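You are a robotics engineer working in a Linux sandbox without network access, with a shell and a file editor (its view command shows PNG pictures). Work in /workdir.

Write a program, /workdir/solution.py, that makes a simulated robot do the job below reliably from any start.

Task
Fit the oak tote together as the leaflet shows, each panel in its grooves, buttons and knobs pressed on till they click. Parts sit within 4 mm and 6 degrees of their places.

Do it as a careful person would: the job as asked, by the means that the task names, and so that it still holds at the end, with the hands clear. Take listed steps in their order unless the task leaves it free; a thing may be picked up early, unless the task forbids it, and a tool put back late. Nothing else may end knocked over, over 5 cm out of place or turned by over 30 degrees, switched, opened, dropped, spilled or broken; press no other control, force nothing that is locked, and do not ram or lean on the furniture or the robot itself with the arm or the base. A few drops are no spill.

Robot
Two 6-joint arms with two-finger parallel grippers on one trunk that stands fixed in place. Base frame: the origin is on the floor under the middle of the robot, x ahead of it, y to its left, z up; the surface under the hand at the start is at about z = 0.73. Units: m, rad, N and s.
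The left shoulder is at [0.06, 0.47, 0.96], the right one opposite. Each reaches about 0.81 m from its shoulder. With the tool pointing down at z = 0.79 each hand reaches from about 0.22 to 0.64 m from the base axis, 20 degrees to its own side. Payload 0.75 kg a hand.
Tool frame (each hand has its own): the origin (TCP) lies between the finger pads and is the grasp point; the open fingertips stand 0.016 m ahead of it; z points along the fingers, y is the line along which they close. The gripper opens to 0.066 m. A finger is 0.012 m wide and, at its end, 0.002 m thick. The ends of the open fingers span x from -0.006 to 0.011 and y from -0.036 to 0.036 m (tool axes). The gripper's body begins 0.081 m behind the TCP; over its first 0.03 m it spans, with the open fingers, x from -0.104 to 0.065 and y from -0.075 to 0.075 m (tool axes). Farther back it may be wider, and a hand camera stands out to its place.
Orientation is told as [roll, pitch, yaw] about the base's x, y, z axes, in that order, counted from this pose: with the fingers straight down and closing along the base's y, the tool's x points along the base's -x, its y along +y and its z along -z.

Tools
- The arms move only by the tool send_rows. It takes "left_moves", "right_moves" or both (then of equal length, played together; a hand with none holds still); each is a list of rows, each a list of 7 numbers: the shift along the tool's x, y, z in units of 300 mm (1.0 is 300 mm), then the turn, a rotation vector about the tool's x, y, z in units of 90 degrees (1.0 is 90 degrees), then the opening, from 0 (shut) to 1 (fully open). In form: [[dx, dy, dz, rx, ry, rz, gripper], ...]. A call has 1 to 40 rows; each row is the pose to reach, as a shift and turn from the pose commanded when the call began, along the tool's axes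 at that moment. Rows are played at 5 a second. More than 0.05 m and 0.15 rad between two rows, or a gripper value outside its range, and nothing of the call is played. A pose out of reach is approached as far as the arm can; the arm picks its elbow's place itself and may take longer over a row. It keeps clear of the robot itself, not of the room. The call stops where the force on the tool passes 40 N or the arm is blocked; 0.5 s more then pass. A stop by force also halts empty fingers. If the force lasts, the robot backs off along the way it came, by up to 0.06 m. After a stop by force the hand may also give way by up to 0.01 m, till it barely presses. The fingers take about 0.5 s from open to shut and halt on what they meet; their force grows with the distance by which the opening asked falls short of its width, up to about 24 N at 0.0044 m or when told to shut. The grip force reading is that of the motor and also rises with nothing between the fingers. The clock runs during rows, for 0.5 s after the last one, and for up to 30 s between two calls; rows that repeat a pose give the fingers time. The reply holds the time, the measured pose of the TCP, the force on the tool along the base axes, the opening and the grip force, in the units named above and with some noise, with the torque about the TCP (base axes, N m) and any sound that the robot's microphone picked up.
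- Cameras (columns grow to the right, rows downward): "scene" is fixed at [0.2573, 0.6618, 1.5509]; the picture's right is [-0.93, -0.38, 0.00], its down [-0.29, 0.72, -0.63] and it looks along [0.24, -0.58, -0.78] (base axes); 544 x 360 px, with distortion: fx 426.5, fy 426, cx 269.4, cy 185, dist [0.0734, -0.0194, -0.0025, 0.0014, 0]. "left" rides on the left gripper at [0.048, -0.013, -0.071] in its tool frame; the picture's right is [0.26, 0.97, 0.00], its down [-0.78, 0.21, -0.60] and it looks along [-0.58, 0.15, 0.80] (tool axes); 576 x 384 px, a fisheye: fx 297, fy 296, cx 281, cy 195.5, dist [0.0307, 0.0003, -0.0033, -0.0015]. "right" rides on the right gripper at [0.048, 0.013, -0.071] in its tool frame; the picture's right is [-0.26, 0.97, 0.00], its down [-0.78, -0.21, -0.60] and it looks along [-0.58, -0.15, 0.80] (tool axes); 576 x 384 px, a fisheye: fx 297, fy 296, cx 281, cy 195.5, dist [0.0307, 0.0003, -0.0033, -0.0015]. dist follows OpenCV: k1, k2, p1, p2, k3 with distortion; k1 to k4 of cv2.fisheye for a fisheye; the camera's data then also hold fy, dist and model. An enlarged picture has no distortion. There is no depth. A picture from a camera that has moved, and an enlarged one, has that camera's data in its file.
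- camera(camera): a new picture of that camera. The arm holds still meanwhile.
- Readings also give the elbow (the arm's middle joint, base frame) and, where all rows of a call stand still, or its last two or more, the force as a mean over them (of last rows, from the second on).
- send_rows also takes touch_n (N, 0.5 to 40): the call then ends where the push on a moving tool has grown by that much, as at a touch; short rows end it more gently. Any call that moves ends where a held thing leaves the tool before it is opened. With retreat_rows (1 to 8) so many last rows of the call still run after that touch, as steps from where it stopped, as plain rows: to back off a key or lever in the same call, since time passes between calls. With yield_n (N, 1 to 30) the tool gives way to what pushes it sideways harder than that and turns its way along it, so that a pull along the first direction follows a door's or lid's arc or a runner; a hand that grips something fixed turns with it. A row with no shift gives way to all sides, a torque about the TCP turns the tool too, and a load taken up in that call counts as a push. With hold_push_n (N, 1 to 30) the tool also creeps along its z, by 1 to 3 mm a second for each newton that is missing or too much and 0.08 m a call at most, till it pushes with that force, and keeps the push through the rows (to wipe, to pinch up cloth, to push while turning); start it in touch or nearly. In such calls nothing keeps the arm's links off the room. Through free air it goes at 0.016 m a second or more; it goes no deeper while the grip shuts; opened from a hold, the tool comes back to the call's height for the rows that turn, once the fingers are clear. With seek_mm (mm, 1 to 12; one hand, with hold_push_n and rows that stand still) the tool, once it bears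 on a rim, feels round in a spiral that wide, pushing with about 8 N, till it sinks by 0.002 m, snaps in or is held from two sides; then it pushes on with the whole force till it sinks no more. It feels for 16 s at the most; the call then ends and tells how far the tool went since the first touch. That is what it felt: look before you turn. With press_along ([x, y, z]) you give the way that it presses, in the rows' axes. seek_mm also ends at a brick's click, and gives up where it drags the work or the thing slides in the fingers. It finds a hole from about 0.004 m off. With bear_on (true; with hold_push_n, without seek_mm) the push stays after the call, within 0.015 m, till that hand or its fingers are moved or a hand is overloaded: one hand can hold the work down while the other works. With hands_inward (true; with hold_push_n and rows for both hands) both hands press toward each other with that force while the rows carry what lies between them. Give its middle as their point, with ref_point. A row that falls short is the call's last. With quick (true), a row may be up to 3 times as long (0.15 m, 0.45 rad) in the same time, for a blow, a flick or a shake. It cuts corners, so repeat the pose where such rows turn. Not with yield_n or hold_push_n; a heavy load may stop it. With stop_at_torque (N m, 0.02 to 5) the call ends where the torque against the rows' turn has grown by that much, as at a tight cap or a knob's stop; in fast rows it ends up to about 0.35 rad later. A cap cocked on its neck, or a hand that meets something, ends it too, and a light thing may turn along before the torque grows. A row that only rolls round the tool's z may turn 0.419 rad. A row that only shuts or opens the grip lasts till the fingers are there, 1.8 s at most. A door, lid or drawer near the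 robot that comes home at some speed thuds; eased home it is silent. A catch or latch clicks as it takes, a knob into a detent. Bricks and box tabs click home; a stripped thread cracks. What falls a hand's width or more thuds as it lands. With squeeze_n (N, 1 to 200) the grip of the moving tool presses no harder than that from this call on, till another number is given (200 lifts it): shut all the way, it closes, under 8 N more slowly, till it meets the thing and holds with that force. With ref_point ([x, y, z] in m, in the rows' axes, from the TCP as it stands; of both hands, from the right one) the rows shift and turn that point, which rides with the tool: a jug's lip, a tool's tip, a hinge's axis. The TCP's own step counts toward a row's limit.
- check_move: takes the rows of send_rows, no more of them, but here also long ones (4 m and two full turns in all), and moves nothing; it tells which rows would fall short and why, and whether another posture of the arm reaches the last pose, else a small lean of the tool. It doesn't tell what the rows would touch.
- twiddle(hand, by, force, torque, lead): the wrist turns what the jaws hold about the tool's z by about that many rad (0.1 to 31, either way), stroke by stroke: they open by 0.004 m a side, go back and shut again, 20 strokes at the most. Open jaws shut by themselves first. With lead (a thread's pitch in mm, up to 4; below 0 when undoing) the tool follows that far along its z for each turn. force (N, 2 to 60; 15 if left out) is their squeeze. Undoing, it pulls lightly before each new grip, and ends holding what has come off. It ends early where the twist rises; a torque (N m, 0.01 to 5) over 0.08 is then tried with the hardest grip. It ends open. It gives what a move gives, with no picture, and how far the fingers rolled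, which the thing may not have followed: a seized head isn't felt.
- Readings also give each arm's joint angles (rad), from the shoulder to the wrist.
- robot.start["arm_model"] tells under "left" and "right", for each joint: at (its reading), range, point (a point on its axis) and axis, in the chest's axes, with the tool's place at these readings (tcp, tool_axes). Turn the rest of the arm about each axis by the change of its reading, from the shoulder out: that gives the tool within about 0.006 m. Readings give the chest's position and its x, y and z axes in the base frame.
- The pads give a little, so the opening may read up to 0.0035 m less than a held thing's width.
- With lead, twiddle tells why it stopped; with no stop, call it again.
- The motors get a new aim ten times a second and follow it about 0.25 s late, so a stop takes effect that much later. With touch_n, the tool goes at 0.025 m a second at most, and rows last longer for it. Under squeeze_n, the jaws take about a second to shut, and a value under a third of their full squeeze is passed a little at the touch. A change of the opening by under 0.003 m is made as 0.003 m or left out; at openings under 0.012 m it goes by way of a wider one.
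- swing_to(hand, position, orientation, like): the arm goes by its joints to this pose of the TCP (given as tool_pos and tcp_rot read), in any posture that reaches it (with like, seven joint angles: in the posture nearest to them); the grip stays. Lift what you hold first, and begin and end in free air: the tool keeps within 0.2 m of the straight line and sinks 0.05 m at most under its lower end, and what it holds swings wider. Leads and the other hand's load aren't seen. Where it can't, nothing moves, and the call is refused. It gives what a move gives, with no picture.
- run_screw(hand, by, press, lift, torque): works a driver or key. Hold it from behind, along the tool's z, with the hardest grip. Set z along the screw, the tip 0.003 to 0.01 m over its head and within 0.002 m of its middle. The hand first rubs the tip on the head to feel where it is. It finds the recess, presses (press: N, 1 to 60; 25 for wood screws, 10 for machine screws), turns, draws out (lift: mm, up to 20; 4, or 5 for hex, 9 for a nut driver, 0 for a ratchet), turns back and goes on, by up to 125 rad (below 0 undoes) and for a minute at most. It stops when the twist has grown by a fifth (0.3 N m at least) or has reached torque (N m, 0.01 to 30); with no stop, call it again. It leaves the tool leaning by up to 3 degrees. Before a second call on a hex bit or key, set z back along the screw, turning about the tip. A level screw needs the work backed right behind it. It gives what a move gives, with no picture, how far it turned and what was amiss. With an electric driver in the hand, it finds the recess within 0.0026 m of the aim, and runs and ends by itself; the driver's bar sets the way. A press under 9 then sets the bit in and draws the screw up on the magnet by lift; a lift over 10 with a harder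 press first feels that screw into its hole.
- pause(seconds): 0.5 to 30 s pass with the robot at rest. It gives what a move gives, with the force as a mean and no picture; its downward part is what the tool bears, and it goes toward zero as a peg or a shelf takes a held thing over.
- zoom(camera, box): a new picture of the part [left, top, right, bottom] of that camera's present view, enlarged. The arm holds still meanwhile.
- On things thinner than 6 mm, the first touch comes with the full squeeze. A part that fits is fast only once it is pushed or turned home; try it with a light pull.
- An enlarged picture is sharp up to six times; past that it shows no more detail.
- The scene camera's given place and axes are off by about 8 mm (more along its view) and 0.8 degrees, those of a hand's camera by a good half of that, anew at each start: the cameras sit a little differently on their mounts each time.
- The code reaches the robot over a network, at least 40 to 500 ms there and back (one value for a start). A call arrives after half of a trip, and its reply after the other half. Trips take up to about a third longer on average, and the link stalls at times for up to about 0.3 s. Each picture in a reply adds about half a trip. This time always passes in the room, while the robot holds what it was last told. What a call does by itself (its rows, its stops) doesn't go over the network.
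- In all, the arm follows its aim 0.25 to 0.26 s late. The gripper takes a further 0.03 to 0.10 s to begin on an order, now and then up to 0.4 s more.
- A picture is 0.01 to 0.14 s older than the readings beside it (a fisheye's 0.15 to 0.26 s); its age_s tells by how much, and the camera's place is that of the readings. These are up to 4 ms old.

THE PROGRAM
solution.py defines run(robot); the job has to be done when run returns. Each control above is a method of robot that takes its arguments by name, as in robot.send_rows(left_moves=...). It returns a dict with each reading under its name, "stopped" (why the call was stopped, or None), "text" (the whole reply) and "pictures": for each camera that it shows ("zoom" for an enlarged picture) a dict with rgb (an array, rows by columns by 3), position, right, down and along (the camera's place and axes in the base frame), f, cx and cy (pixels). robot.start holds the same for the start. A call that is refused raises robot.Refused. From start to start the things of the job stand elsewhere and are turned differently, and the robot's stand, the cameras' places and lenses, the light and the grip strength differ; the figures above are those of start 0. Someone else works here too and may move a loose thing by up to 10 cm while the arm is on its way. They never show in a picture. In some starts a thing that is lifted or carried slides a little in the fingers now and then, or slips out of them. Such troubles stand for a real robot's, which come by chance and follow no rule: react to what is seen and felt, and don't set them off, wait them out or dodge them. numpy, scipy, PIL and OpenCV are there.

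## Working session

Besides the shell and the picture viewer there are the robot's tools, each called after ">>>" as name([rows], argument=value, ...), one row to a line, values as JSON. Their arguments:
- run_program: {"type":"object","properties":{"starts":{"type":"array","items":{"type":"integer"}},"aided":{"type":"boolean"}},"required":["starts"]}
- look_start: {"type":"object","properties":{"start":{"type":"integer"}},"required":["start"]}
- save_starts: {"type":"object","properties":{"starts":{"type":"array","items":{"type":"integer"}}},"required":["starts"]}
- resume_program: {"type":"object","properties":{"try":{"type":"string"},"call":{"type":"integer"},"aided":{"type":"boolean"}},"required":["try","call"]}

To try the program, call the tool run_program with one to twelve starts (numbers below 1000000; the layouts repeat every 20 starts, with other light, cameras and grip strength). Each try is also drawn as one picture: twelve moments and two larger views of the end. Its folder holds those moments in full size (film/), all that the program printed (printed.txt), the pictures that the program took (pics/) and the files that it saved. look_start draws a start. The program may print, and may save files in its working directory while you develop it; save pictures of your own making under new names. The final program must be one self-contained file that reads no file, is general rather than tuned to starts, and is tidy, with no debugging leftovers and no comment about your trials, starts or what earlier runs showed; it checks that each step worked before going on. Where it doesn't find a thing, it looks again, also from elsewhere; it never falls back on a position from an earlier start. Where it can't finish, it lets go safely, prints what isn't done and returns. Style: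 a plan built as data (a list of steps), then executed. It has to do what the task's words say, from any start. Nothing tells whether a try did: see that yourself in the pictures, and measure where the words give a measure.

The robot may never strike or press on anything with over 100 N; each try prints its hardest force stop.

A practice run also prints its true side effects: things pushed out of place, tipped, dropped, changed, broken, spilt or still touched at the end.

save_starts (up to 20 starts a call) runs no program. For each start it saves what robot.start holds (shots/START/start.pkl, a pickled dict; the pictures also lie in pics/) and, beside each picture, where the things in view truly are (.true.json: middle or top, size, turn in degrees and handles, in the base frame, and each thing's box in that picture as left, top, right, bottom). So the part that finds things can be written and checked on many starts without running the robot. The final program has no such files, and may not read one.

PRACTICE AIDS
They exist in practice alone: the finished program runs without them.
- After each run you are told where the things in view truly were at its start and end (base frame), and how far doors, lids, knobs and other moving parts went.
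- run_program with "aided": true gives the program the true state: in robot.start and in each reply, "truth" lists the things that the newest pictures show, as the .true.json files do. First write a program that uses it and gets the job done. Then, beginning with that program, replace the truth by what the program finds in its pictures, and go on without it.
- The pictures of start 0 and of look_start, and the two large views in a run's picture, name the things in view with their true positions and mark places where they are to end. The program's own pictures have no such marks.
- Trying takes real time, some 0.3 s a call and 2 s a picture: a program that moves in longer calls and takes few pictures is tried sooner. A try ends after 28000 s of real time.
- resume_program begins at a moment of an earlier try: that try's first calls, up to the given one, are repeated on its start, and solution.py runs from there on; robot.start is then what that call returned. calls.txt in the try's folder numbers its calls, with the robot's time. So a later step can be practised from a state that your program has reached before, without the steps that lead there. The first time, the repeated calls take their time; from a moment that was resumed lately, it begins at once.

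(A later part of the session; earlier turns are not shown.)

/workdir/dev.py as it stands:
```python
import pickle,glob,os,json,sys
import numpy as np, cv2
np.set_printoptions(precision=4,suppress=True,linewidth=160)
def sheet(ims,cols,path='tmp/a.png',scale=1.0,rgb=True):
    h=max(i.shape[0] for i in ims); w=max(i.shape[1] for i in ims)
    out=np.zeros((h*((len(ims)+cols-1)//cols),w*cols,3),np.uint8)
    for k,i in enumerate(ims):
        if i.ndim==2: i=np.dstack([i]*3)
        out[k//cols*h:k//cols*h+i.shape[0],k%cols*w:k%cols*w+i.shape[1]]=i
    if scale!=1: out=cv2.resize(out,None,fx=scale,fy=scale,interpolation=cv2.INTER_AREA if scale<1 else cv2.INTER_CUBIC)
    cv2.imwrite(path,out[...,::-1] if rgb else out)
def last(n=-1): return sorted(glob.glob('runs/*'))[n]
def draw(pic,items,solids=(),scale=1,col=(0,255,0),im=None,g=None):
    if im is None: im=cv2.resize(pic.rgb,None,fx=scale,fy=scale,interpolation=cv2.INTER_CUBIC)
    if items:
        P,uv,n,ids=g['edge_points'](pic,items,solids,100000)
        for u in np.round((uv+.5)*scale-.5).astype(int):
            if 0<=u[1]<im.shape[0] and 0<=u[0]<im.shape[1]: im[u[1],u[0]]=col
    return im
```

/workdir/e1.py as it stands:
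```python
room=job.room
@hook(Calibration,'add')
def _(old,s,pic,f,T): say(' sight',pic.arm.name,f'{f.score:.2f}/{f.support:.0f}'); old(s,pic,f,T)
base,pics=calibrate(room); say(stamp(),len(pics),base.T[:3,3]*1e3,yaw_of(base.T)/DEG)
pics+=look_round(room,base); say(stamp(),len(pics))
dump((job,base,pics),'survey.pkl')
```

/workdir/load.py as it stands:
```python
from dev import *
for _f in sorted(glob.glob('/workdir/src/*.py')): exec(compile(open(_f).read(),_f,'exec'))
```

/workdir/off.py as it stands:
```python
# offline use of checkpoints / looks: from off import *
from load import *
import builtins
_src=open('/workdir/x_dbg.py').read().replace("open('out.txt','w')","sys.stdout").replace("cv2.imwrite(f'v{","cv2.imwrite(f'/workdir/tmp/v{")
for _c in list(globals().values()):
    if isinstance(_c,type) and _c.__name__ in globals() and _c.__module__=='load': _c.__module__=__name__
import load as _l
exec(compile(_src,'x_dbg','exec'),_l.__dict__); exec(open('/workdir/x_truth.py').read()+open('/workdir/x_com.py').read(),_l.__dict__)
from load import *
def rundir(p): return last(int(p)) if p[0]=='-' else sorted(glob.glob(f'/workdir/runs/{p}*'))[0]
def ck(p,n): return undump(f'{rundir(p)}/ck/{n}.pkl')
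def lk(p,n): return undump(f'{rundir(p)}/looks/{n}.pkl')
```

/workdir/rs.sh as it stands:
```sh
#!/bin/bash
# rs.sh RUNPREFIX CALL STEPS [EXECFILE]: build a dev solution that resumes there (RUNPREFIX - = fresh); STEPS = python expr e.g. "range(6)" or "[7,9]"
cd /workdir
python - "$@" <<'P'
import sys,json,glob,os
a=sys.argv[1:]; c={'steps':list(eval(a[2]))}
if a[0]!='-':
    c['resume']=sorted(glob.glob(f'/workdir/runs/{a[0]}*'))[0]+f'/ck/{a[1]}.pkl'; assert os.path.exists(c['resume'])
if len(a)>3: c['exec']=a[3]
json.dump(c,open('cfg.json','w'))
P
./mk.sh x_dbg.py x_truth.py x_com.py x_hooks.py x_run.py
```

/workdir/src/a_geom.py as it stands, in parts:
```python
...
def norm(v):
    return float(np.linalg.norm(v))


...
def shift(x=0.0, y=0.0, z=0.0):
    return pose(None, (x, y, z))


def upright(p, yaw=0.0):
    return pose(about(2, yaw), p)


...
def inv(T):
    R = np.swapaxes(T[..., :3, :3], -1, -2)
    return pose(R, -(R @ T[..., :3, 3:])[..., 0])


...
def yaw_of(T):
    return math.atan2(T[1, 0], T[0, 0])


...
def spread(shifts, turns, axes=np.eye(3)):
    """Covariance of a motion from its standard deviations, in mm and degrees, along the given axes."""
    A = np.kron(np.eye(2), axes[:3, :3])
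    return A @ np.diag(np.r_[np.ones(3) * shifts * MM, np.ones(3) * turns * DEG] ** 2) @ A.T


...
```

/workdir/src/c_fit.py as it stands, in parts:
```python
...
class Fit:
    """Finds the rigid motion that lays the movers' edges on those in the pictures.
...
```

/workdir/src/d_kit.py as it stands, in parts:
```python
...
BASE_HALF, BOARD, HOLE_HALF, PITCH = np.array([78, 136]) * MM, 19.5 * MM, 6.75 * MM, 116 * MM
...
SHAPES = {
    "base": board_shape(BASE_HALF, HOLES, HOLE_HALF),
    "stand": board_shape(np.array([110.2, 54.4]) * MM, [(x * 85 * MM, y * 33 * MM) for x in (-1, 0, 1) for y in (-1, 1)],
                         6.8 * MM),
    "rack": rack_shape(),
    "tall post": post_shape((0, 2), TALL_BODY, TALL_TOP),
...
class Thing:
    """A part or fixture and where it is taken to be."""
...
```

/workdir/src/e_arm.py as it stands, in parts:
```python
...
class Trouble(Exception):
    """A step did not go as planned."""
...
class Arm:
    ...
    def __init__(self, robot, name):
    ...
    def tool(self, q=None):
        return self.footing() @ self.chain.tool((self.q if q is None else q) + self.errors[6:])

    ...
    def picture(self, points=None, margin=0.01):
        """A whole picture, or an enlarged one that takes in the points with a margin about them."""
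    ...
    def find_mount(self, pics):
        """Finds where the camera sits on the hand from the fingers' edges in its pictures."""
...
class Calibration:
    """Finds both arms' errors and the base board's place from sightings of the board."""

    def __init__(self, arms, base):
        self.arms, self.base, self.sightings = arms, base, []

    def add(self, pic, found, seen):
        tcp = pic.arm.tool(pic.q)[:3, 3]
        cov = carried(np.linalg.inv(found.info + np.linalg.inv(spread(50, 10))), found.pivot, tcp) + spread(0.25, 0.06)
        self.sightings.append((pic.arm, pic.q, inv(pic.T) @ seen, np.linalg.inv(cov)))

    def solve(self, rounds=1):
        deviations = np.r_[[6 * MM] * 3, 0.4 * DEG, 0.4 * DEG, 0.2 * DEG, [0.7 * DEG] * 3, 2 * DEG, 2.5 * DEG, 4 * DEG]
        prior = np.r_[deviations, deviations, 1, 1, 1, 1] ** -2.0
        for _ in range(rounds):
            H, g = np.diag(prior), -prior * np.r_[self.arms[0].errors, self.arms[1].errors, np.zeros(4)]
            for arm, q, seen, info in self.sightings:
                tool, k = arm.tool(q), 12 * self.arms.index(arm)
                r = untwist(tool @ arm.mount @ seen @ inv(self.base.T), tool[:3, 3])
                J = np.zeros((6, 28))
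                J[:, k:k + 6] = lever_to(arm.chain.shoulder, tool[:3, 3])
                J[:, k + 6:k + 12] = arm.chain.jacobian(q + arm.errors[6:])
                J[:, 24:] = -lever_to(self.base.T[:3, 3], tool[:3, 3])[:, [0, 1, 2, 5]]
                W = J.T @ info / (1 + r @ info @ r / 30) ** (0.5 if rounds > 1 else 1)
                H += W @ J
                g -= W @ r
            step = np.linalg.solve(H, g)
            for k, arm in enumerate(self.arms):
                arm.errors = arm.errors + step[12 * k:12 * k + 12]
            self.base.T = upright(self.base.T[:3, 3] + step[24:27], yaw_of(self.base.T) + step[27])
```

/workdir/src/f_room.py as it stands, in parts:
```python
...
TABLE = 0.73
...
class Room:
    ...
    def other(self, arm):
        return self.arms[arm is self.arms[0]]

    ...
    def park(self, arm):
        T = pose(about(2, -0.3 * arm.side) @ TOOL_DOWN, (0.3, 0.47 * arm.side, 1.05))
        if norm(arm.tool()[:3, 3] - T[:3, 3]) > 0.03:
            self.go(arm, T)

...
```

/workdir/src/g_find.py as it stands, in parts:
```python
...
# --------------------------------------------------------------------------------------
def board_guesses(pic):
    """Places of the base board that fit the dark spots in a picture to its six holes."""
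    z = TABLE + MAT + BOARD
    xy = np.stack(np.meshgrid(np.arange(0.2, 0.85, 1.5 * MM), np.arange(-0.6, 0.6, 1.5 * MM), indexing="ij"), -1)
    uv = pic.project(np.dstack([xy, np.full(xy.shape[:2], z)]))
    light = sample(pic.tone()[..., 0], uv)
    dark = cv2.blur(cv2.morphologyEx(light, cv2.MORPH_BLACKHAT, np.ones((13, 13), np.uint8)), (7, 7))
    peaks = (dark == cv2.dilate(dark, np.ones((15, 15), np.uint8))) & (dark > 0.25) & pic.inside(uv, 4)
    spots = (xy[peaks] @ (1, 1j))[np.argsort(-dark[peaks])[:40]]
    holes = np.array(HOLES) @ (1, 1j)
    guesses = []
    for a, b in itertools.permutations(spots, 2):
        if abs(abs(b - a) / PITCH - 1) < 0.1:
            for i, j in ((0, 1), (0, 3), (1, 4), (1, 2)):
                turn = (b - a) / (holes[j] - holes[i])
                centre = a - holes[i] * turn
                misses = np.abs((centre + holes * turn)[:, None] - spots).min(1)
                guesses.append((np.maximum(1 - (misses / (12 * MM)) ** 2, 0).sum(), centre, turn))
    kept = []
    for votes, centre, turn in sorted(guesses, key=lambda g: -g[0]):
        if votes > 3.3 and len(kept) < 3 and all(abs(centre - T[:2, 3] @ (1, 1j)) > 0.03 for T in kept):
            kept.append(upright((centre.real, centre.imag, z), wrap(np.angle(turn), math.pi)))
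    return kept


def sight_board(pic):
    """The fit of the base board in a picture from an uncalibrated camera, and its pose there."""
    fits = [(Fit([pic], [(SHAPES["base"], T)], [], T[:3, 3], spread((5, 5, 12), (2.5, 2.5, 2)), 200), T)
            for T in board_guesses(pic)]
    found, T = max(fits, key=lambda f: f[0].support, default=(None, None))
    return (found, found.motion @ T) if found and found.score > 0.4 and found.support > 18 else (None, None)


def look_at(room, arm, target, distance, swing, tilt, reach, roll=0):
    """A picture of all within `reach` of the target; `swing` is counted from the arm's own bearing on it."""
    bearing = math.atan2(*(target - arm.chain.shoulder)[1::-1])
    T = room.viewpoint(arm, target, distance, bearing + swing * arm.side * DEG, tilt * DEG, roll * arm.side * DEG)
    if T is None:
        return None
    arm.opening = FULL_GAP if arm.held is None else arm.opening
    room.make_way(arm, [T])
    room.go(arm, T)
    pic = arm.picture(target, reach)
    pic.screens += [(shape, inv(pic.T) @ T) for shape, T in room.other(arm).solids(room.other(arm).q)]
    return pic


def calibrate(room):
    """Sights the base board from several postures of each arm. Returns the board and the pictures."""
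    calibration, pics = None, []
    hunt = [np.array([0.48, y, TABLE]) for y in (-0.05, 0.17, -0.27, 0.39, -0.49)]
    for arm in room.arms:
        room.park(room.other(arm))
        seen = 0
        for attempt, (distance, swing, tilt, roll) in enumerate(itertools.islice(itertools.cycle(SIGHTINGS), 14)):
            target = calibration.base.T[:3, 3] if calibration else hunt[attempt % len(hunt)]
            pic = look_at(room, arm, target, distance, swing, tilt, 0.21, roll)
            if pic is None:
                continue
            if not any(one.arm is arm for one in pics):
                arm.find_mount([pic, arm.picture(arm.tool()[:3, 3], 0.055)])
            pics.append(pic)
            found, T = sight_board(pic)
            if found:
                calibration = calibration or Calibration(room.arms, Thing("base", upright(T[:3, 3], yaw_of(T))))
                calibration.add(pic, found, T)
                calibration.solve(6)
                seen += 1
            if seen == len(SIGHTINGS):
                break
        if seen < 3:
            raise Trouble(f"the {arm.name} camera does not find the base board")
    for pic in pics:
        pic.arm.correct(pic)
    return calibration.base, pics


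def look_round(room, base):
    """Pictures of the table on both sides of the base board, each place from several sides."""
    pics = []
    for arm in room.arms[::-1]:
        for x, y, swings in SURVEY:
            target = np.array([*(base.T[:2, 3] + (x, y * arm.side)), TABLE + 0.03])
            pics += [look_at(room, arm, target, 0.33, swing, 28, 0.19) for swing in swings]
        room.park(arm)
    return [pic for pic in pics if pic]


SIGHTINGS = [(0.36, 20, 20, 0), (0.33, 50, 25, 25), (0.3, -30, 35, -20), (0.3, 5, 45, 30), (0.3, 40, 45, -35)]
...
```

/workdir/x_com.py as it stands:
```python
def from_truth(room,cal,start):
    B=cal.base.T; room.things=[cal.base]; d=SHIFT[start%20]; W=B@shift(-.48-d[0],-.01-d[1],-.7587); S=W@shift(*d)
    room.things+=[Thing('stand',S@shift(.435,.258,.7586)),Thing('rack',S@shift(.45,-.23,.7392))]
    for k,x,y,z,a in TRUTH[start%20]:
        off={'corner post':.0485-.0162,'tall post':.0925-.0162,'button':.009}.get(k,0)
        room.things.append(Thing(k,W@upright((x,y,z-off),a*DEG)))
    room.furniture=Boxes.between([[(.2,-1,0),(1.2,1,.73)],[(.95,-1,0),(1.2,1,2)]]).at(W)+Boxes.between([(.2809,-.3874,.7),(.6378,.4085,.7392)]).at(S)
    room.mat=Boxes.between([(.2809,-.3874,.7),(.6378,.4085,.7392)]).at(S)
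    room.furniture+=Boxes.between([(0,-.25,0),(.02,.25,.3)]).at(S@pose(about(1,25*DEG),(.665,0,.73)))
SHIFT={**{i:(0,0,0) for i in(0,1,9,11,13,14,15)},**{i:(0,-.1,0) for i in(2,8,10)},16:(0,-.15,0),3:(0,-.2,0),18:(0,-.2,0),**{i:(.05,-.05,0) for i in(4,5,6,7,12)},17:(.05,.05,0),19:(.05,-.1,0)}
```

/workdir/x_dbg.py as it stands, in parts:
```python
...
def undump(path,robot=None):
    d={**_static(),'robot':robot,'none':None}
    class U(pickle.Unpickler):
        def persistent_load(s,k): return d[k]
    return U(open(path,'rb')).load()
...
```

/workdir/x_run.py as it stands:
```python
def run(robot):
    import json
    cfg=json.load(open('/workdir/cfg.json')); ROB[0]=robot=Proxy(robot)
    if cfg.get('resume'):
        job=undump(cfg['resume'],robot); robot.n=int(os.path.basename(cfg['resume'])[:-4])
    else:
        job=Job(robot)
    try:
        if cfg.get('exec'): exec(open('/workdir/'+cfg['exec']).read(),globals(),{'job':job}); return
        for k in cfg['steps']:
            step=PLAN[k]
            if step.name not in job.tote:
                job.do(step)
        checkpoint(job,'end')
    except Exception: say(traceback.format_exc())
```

>>> run_program(starts=[3,16])

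```text
start 3: the program ran to its end; ended at 67 s after 30 calls; force stops 0; side effects: none; picture: runs/023_start3/film.png
truly, at the start (base frame, m): corner post middle [0.366, -0.27, 0.787], turned -29.0 degrees; corner post middle [0.347, -0.05, 0.752], turned -16.0 degrees; corner post middle [0.606, -0.094, 0.787], turned -8.0 degrees; corner post middle [0.545, 0.186, 0.787], turned -72.0 degrees; tall post middle [0.52, 0.025, 0.835], turned -90.0 degrees; tall post middle [0.52, 0.091, 0.835], turned -90.0 degrees; ply panel middle [0.335, -0.43, 0.778], turned -90.0 degrees; ply panel middle [0.381, -0.43, 0.778], turned -90.0 degrees; ply panel middle [0.427, -0.43, 0.778], turned -90.0 degrees; ply panel middle [0.473, -0.43, 0.778], turned -90.0 degrees; ply panel middle [0.519, -0.43, 0.778], turned -90.0 degrees; ply panel middle [0.565, -0.43, 0.778], turned -90.0 degrees; carrying bar middle [0.255, -0.076, 0.743], turned -89.0 degrees; red button middle [0.285, 0.14, 0.748], turned -174.0 degrees; red button middle [0.605, 0.072, 0.748], turned 90.0 degrees; red button middle [0.463, 0.218, 0.745], turned 152.0 degrees
truly, at the end (base frame, m): corner post middle [0.366, -0.27, 0.787], turned -29.0 degrees; corner post middle [0.347, -0.05, 0.752], turned -16.0 degrees; corner post middle [0.606, -0.094, 0.787], turned -8.0 degrees; corner post middle [0.545, 0.186, 0.787], turned -72.0 degrees; tall post middle [0.52, 0.025, 0.835], turned -90.0 degrees; tall post middle [0.52, 0.091, 0.835], turned -90.0 degrees; ply panel middle [0.335, -0.43, 0.778], turned -90.0 degrees; ply panel middle [0.381, -0.43, 0.778], turned -90.0 degrees; ply panel middle [0.427, -0.43, 0.778], turned -90.0 degrees; ply panel middle [0.473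, -0.43, 0.778], turned -90.0 degrees; ply panel middle [0.519, -0.43, 0.778], turned -90.0 degrees; ply panel middle [0.565, -0.43, 0.778], turned -90.0 degrees; carrying bar middle [0.255, -0.076, 0.743], turned -89.0 degrees; red button middle [0.285, 0.14, 0.748], turned -174.0 degrees; red button middle [0.605, 0.072, 0.748], turned 90.0 degrees; red button middle [0.392, 0.227, 0.739], turned 12.0 degrees

start 16: the program ran to its end; ended at 180 s after 62 calls; force stops 0; side effects: none; picture: runs/023_start16/film.png
truly, at the start (base frame, m): corner post middle [0.551, 0.249, 0.787], turned 60.0 degrees; corner post middle [0.453, 0.234, 0.752], turned -179.0 degrees; corner post middle [0.288, 0.181, 0.787], turned 74.0 degrees; corner post middle [0.446, 0.009, 0.767], turned 90.0 degrees; tall post middle [0.52, 0.075, 0.835], turned -90.0 degrees; tall post middle [0.52, 0.141, 0.835], turned -90.0 degrees; ply panel middle [0.335, -0.38, 0.778], turned -90.0 degrees; ply panel middle [0.381, -0.38, 0.778], turned -90.0 degrees; ply panel middle [0.427, -0.38, 0.778], turned -90.0 degrees; ply panel middle [0.473, -0.38, 0.778], turned -90.0 degrees; ply panel middle [0.519, -0.38, 0.778], turned -90.0 degrees; ply panel middle [0.565, -0.38, 0.778], turned -90.0 degrees; carrying bar middle [0.358, -0.14, 0.749], turned -92.0 degrees; red button middle [0.649, 0.082, 0.745], turned 75.0 degrees; red button middle [0.593, 0.138, 0.748], turned -150.0 degrees; red button middle [0.615, 0.23, 0.748], turned -10.0 degrees
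truly, at the end (base frame, m): corner post middle [0.551, 0.249, 0.787], turned 60.0 degrees; corner post middle [0.453, 0.234, 0.752], turned -179.0 degrees; corner post middle [0.288, 0.181, 0.787], turned 74.0 degrees; corner post middle [0.446, 0.009, 0.767], turned 90.0 degrees; tall post middle [0.52, 0.075, 0.835], turned -90.0 degrees; tall post middle [0.52, 0.141, 0.835], turned -90.0 degrees; ply panel middle [0.335, -0.38, 0.778], turned -90.0 degrees; ply panel middle [0.381, -0.38, 0.778], turned -90.0 degrees; ply panel middle [0.427, -0.38, 0.778], turned -90.0 degrees; ply panel middle [0.473, -0.38, 0.778], turned -90.0 degrees; ply panel middle [0.519, -0.38, 0.778], turned -90.0 degrees; ply panel middle [0.565, -0.38, 0.778], turned -90.0 degrees; carrying bar middle [0.358, -0.14, 0.749], turned -92.0 degrees; red button middle [0.649, 0.082, 0.745], turned 75.0 degrees; red button middle [0.593, 0.138, 0.748], turned -150.0 degrees; red button middle [0.615, 0.23, 0.748], turned -10.0 degrees
```

```bash
cd /workdir; for d in $(ls -d runs/* | tail -2); do echo $d; cat $d/out.txt; done; cat > t_v.py <<'E'
from off import *
job,base,pics=undump(rundir(sys.argv[1])+'/survey.pkl')
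sheet([p.rgb for p in pics],7,scale=.42)
E
python t_v.py -1
```

```text
runs/023_start16
 sight left 0.76/59
 sight left 0.78/76
 sight left 0.78/76
 sight left 0.75/70
 sight left 0.77/77
 sight right 0.77/70
 sight right 0.78/70
 sight right 0.84/77
 sight right 0.79/68
 sight right 0.79/77
[24 t66 cpu5] 10 [ 475.2 -141.9  757.6] 0.003488350038034988
[62 t180 cpu6] 28
runs/023_start3
 sight left 0.53/56
 sight left 0.86/53
Traceback (most recent call last):
  File "solution.py", line 1827, in run
    if cfg.get('exec'): exec(open('/workdir/'+cfg['exec']).read(),globals(),{'job':job}); return
                        ~~~~^^^^^^^^^^^^^^^^^^^^^^^^^^^^^^^^^^^^^^^^^^^^^^^^^^^^^^^^^^^^
  File "<string>", line 4, in <module>
  File "solution.py", line 1200, in calibrate
    raise Trouble(f"the {arm.name} camera does not find the base board")
<run_path>.Trouble: the left camera does not find the base board
Traceback (most recent call last):
  File "/workdir/t_v.py", line 2, in <module>
    job,base,pics=undump(rundir(sys.argv[1])+'/survey.pkl')
                  ~~~~~~^^^^^^^^^^^^^^^^^^^^^^^^^^^^^^^^^^^
  File "x_dbg", line 44, in undump
FileNotFoundError: [Errno 2] No such file or directory: 'runs/023_start3/survey.pkl'
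```

View /workdir/tmp/a.png

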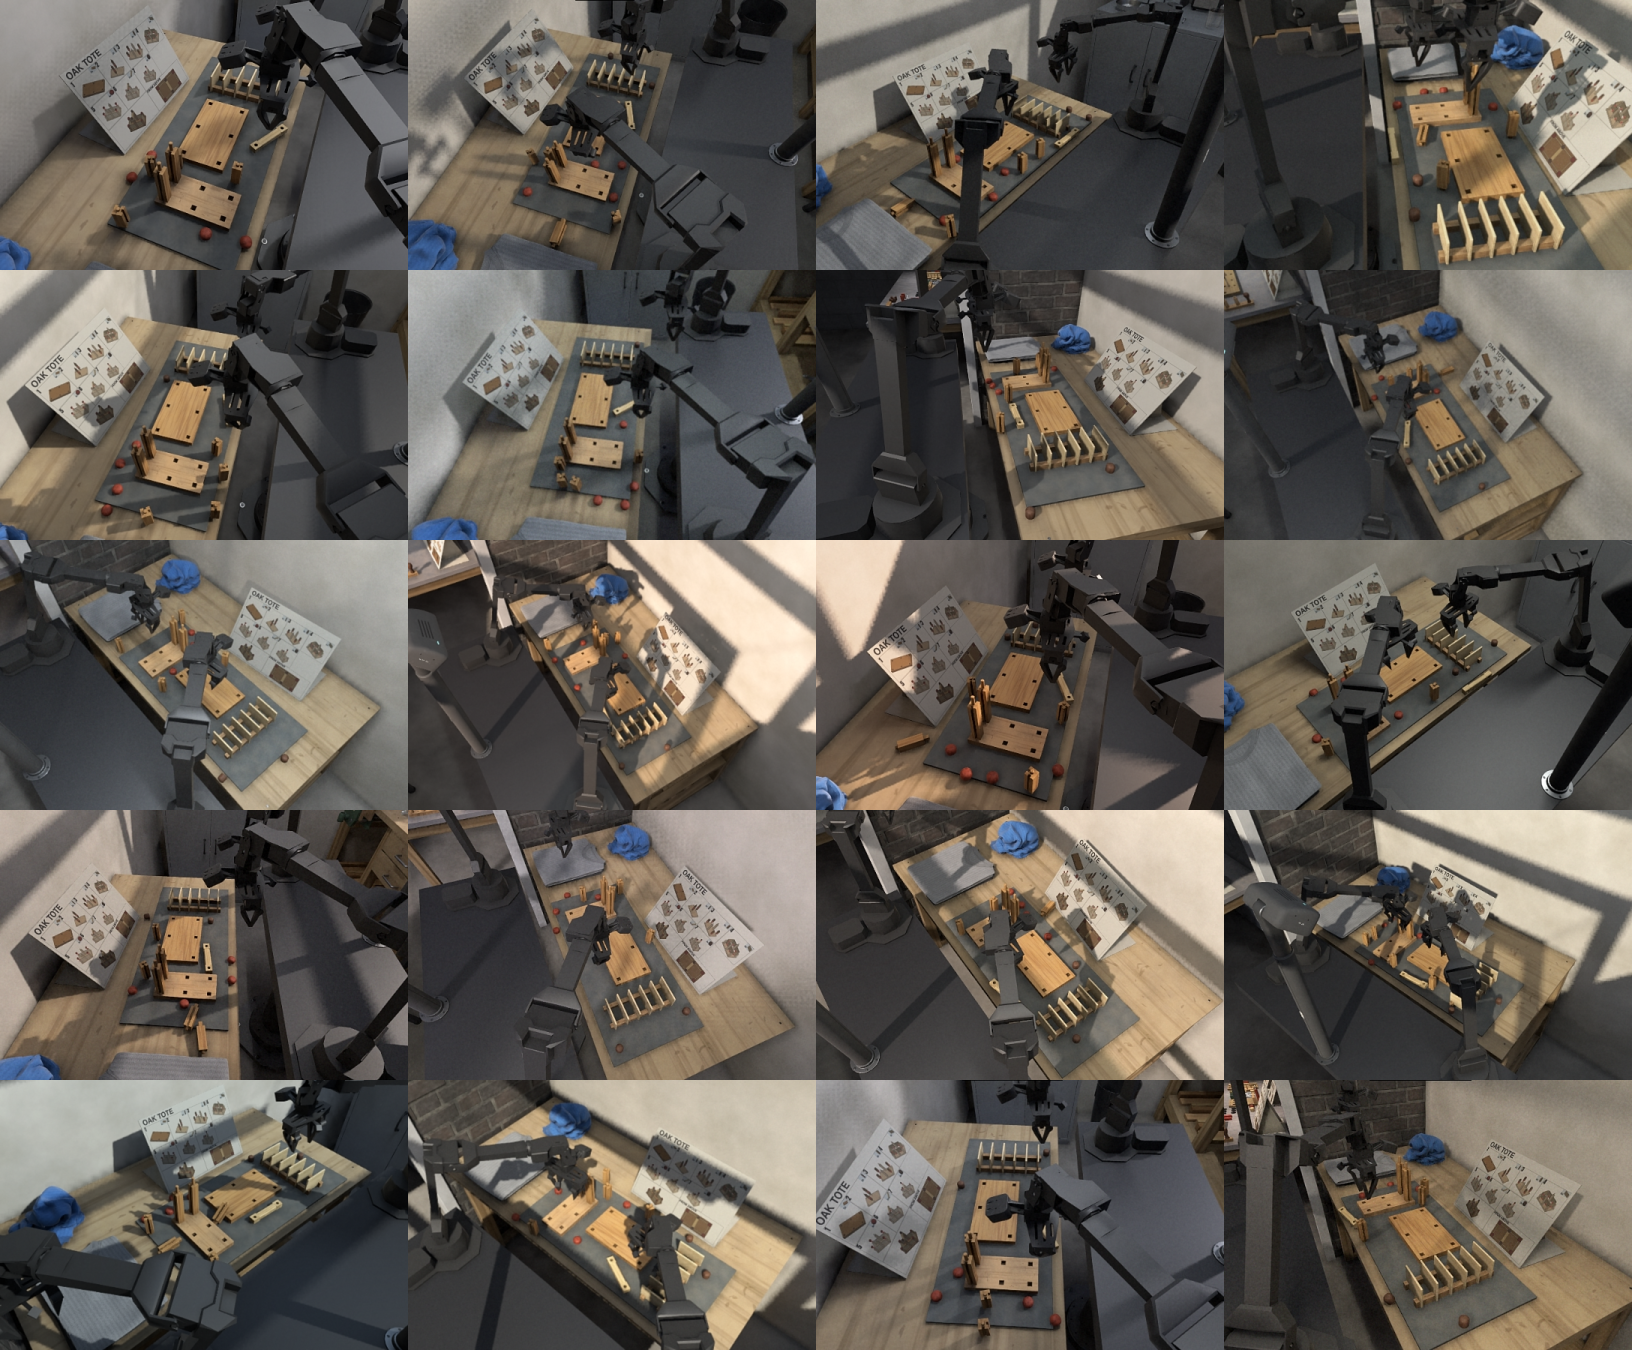

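```bash
cd /workdir && ls runs/023_start3/pics | head -40; cat > t_v2.py <<'E'
from dev import *
fs=sorted(glob.glob(sys.argv[1]+'/pics/*zoom*.png'))
sheet([cv2.imread(f) for f in fs][:int(sys.argv[2])],5,scale=.5,rgb=False)
E
python t_v2.py runs/023_start3 15
```

```text
000_left.json
000_left.png
000_right.json
000_right.png
000_scene.json
000_scene.png
004_zoom.json
004_zoom.png
005_zoom.json
005_zoom.png
007_zoom.json
007_zoom.png
010_zoom.json
010_zoom.png
012_zoom.json
012_zoom.png
015_zoom.json
015_zoom.png
018_zoom.json
018_zoom.png
020_zoom.json
020_zoom.png
023_zoom.json
023_zoom.png
025_zoom.json
025_zoom.png
028_zoom.json
028_zoom.png
031_zoom.json
031_zoom.png
033_zoom.json
033_zoom.png
036_zoom.json
036_zoom.png
038_zoom.json
038_zoom.png
```

View /workdir/tmp/a.png

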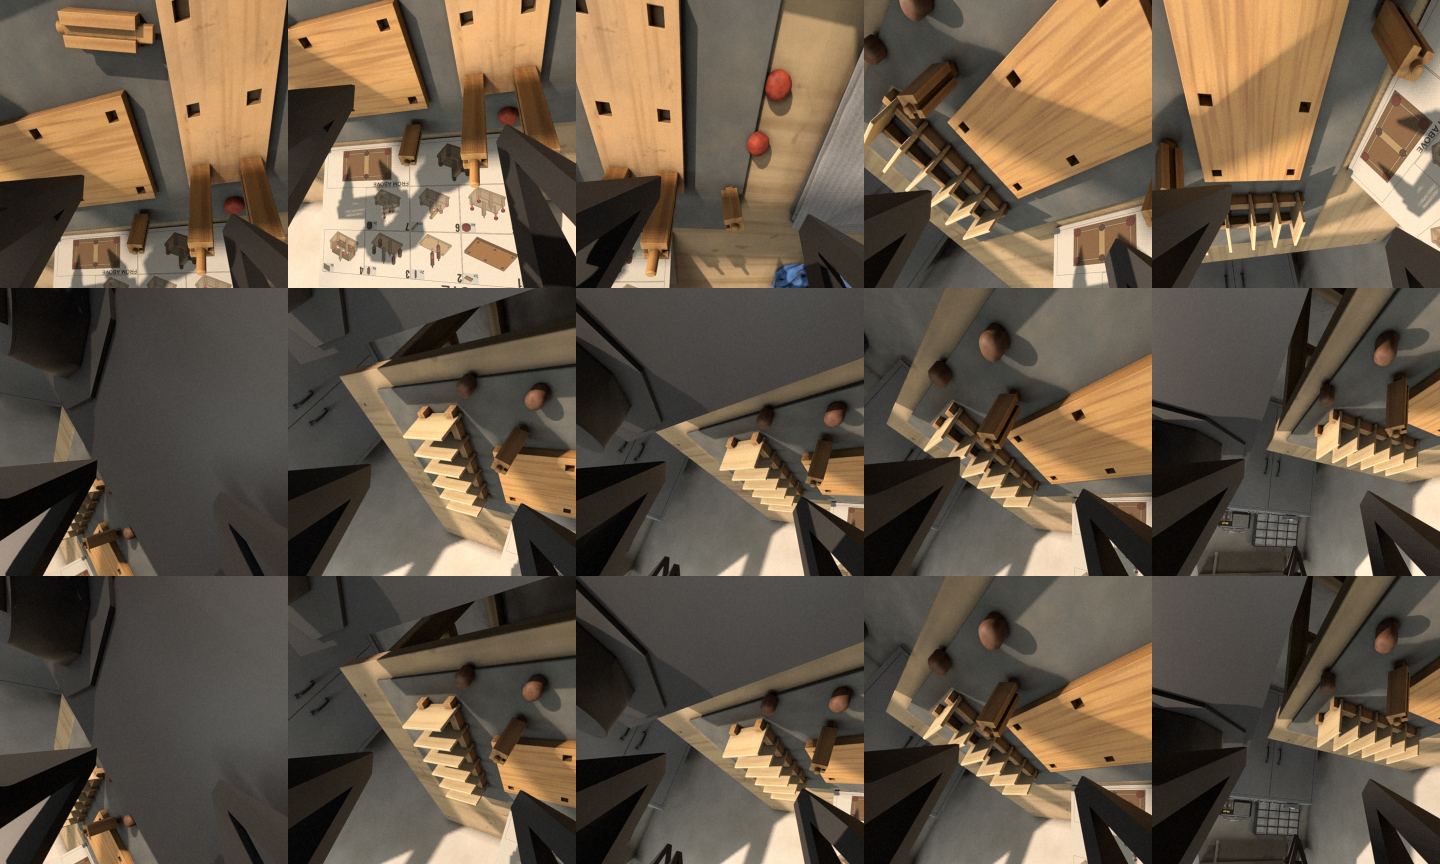

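```bash
cd /workdir && python - <<'E'
s=open('src/g_find.py').read()
a=s.index("def board_guesses"); b=s.index("def look_at")
old=s[a:b]
new=old.replace('def board_guesses(pic):\n    """Places of the base board that fit the dark spots in a picture to its six holes."""','def board_guesses(pic, least):\n    """Places of the base board that fit at least so many of its six holes to dark spots in a picture."""').replace("votes > 3.3","votes > least - 0.7")
new=new[:new.index("def sight_board")]+'''def sight_board(pic, known):
    """The fit of the base board in a picture from an uncalibrated camera, and its pose there."""
    guesses = [T for T in board_guesses(pic, 4 if known else 5) if not known or norm((T - known.T)[:2, 3]) < PITCH / 2]
    fits = [(Fit([pic], [(SHAPES["base"], T)], [], T[:3, 3], spread((5, 5, 12), (2.5, 2.5, 2)), 200), T) for T in guesses]
    found, T = max(fits, key=lambda f: f[0].support, default=(None, None))
    return (found, found.motion @ T) if found and found.score > 0.45 and found.support > 18 else (None, None)


'''
s=s[:a]+new+s[b:]
a=s.index("    calibration, pics = None, []"); b=s.index("    for pic in pics:\n        pic.arm.correct")
s=s[:a]+'''    calibration, pics, target = Calibration(room.arms), [], np.array([0.48, -0.06, TABLE])
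    elsewhere = itertools.cycle((0.15, -0.27, -0.06))
    for arm in room.arms:
        room.park(room.other(arm))
        seen = 0
        for distance, swing, tilt, roll in SIGHTINGS * 3:
            reach = 0.23 if calibration.base else 0.3
            pic = look_at(room, arm, target, distance, swing, tilt, reach, roll) if seen < len(SIGHTINGS) else None
            if pic is None:
                continue
            if not any(one.arm is arm for one in pics):
                arm.find_mount([pic, arm.picture(arm.tool()[:3, 3], 0.055)])
            pics.append(pic)
            found, T = sight_board(pic, calibration.base)
            if found:
                calibration.add(pic, found, T)
                seen += 1
            if calibration.base:
                target = calibration.base.T[:3, 3]
            else:
                target = (board_guesses(pic, 4) + [shift(0.48, next(elsewhere), TABLE)])[0][:3, 3]
        if seen < 3:
            raise Trouble(f"the {arm.name} camera does not find the base board")
'''+s[b:]
open('src/g_find.py','w').write(s)
s=open('src/e_arm.py').read()
s=s.replace("""    def __init__(self, arms, base):
        self.arms, self.base, self.sightings = arms, base, []

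    def add(self, pic, found, seen):
""","""    def __init__(self, arms):
        self.arms, self.base, self.sightings = arms, None, []

    def add(self, pic, found, seen):
        self.base = self.base or Thing("base", upright(seen[:3, 3], yaw_of(seen)))
""").replace("""np.linalg.inv(cov)))

    def solve(self, rounds=1):""","""np.linalg.inv(cov)))
        self.solve()

    def solve(self):""").replace("range(rounds)","range(6)").replace("(1 + r @ info @ r / 30) ** (0.5 if rounds > 1 else 1)","math.sqrt(1 + r @ info @ r / 30)")
open('src/e_arm.py','w').write(s)
E
./rs.sh - 0 "[]" e1.py; python t_v.py 023_start16
```

```text
00:57:22
```

View /workdir/tmp/a.png

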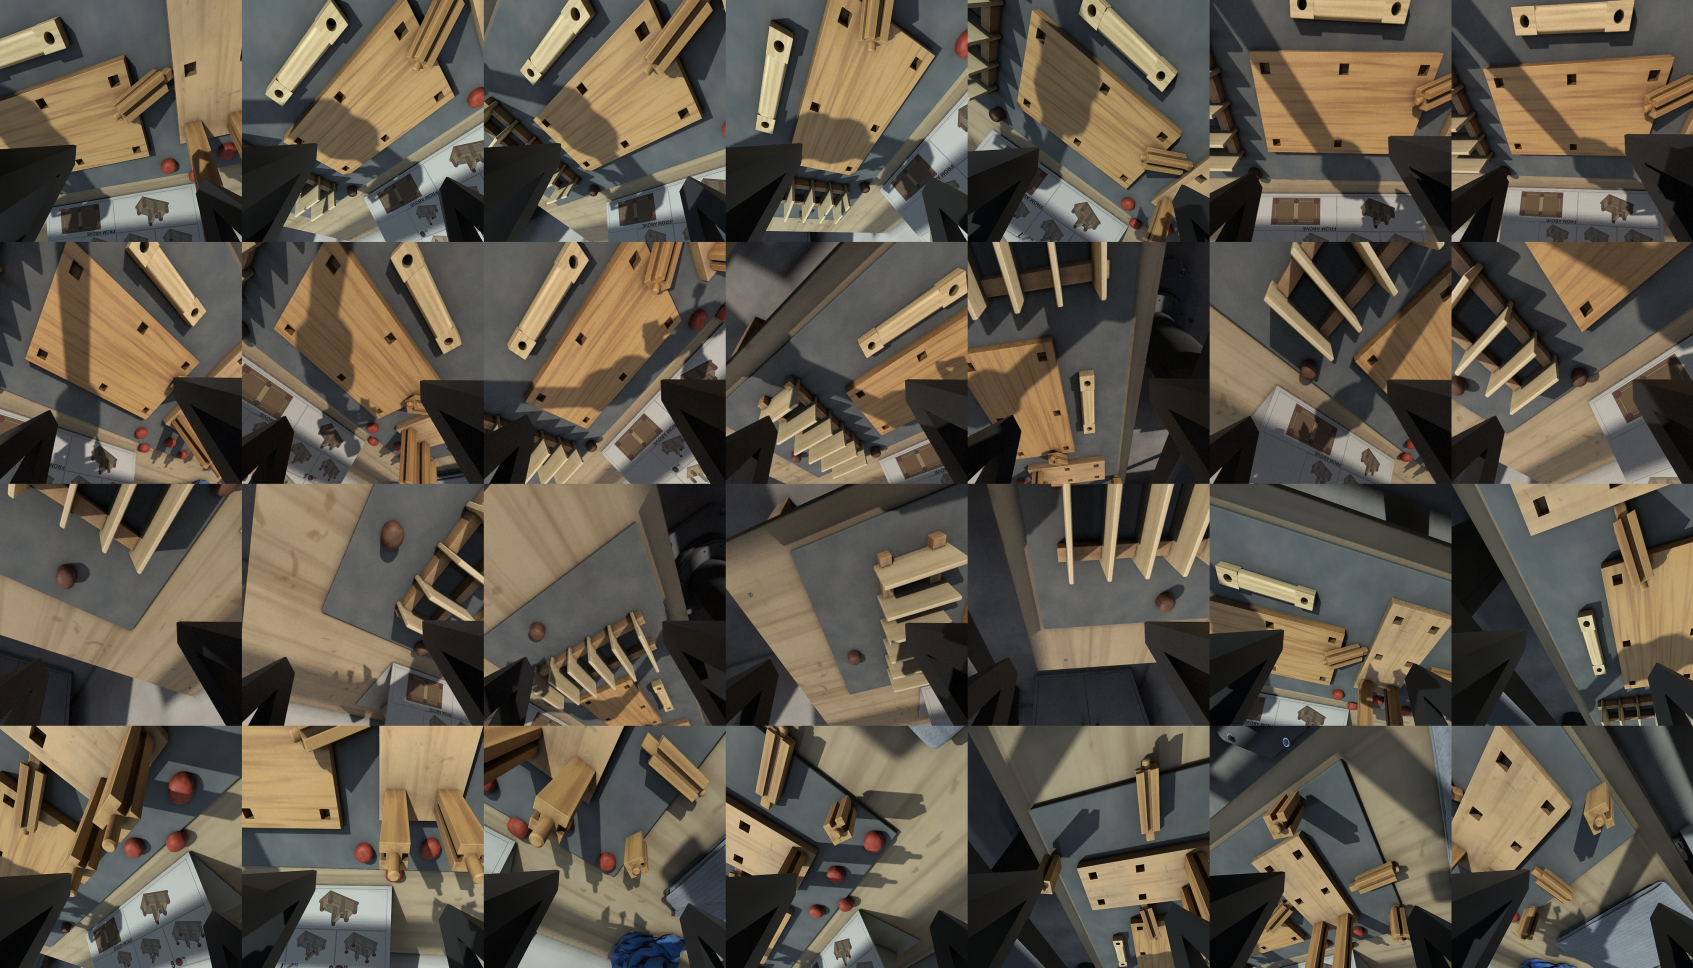

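```bash
cd /workdir && sed -i 's/look_at(room, arm, target, 0.33, swing, 28, 0.19)/look_at(room, arm, target, 0.35, swing, 28, 0.23)/' src/g_find.py && ./rs.sh - 0 "[]" e1.py
```

```text
00:57:38
```

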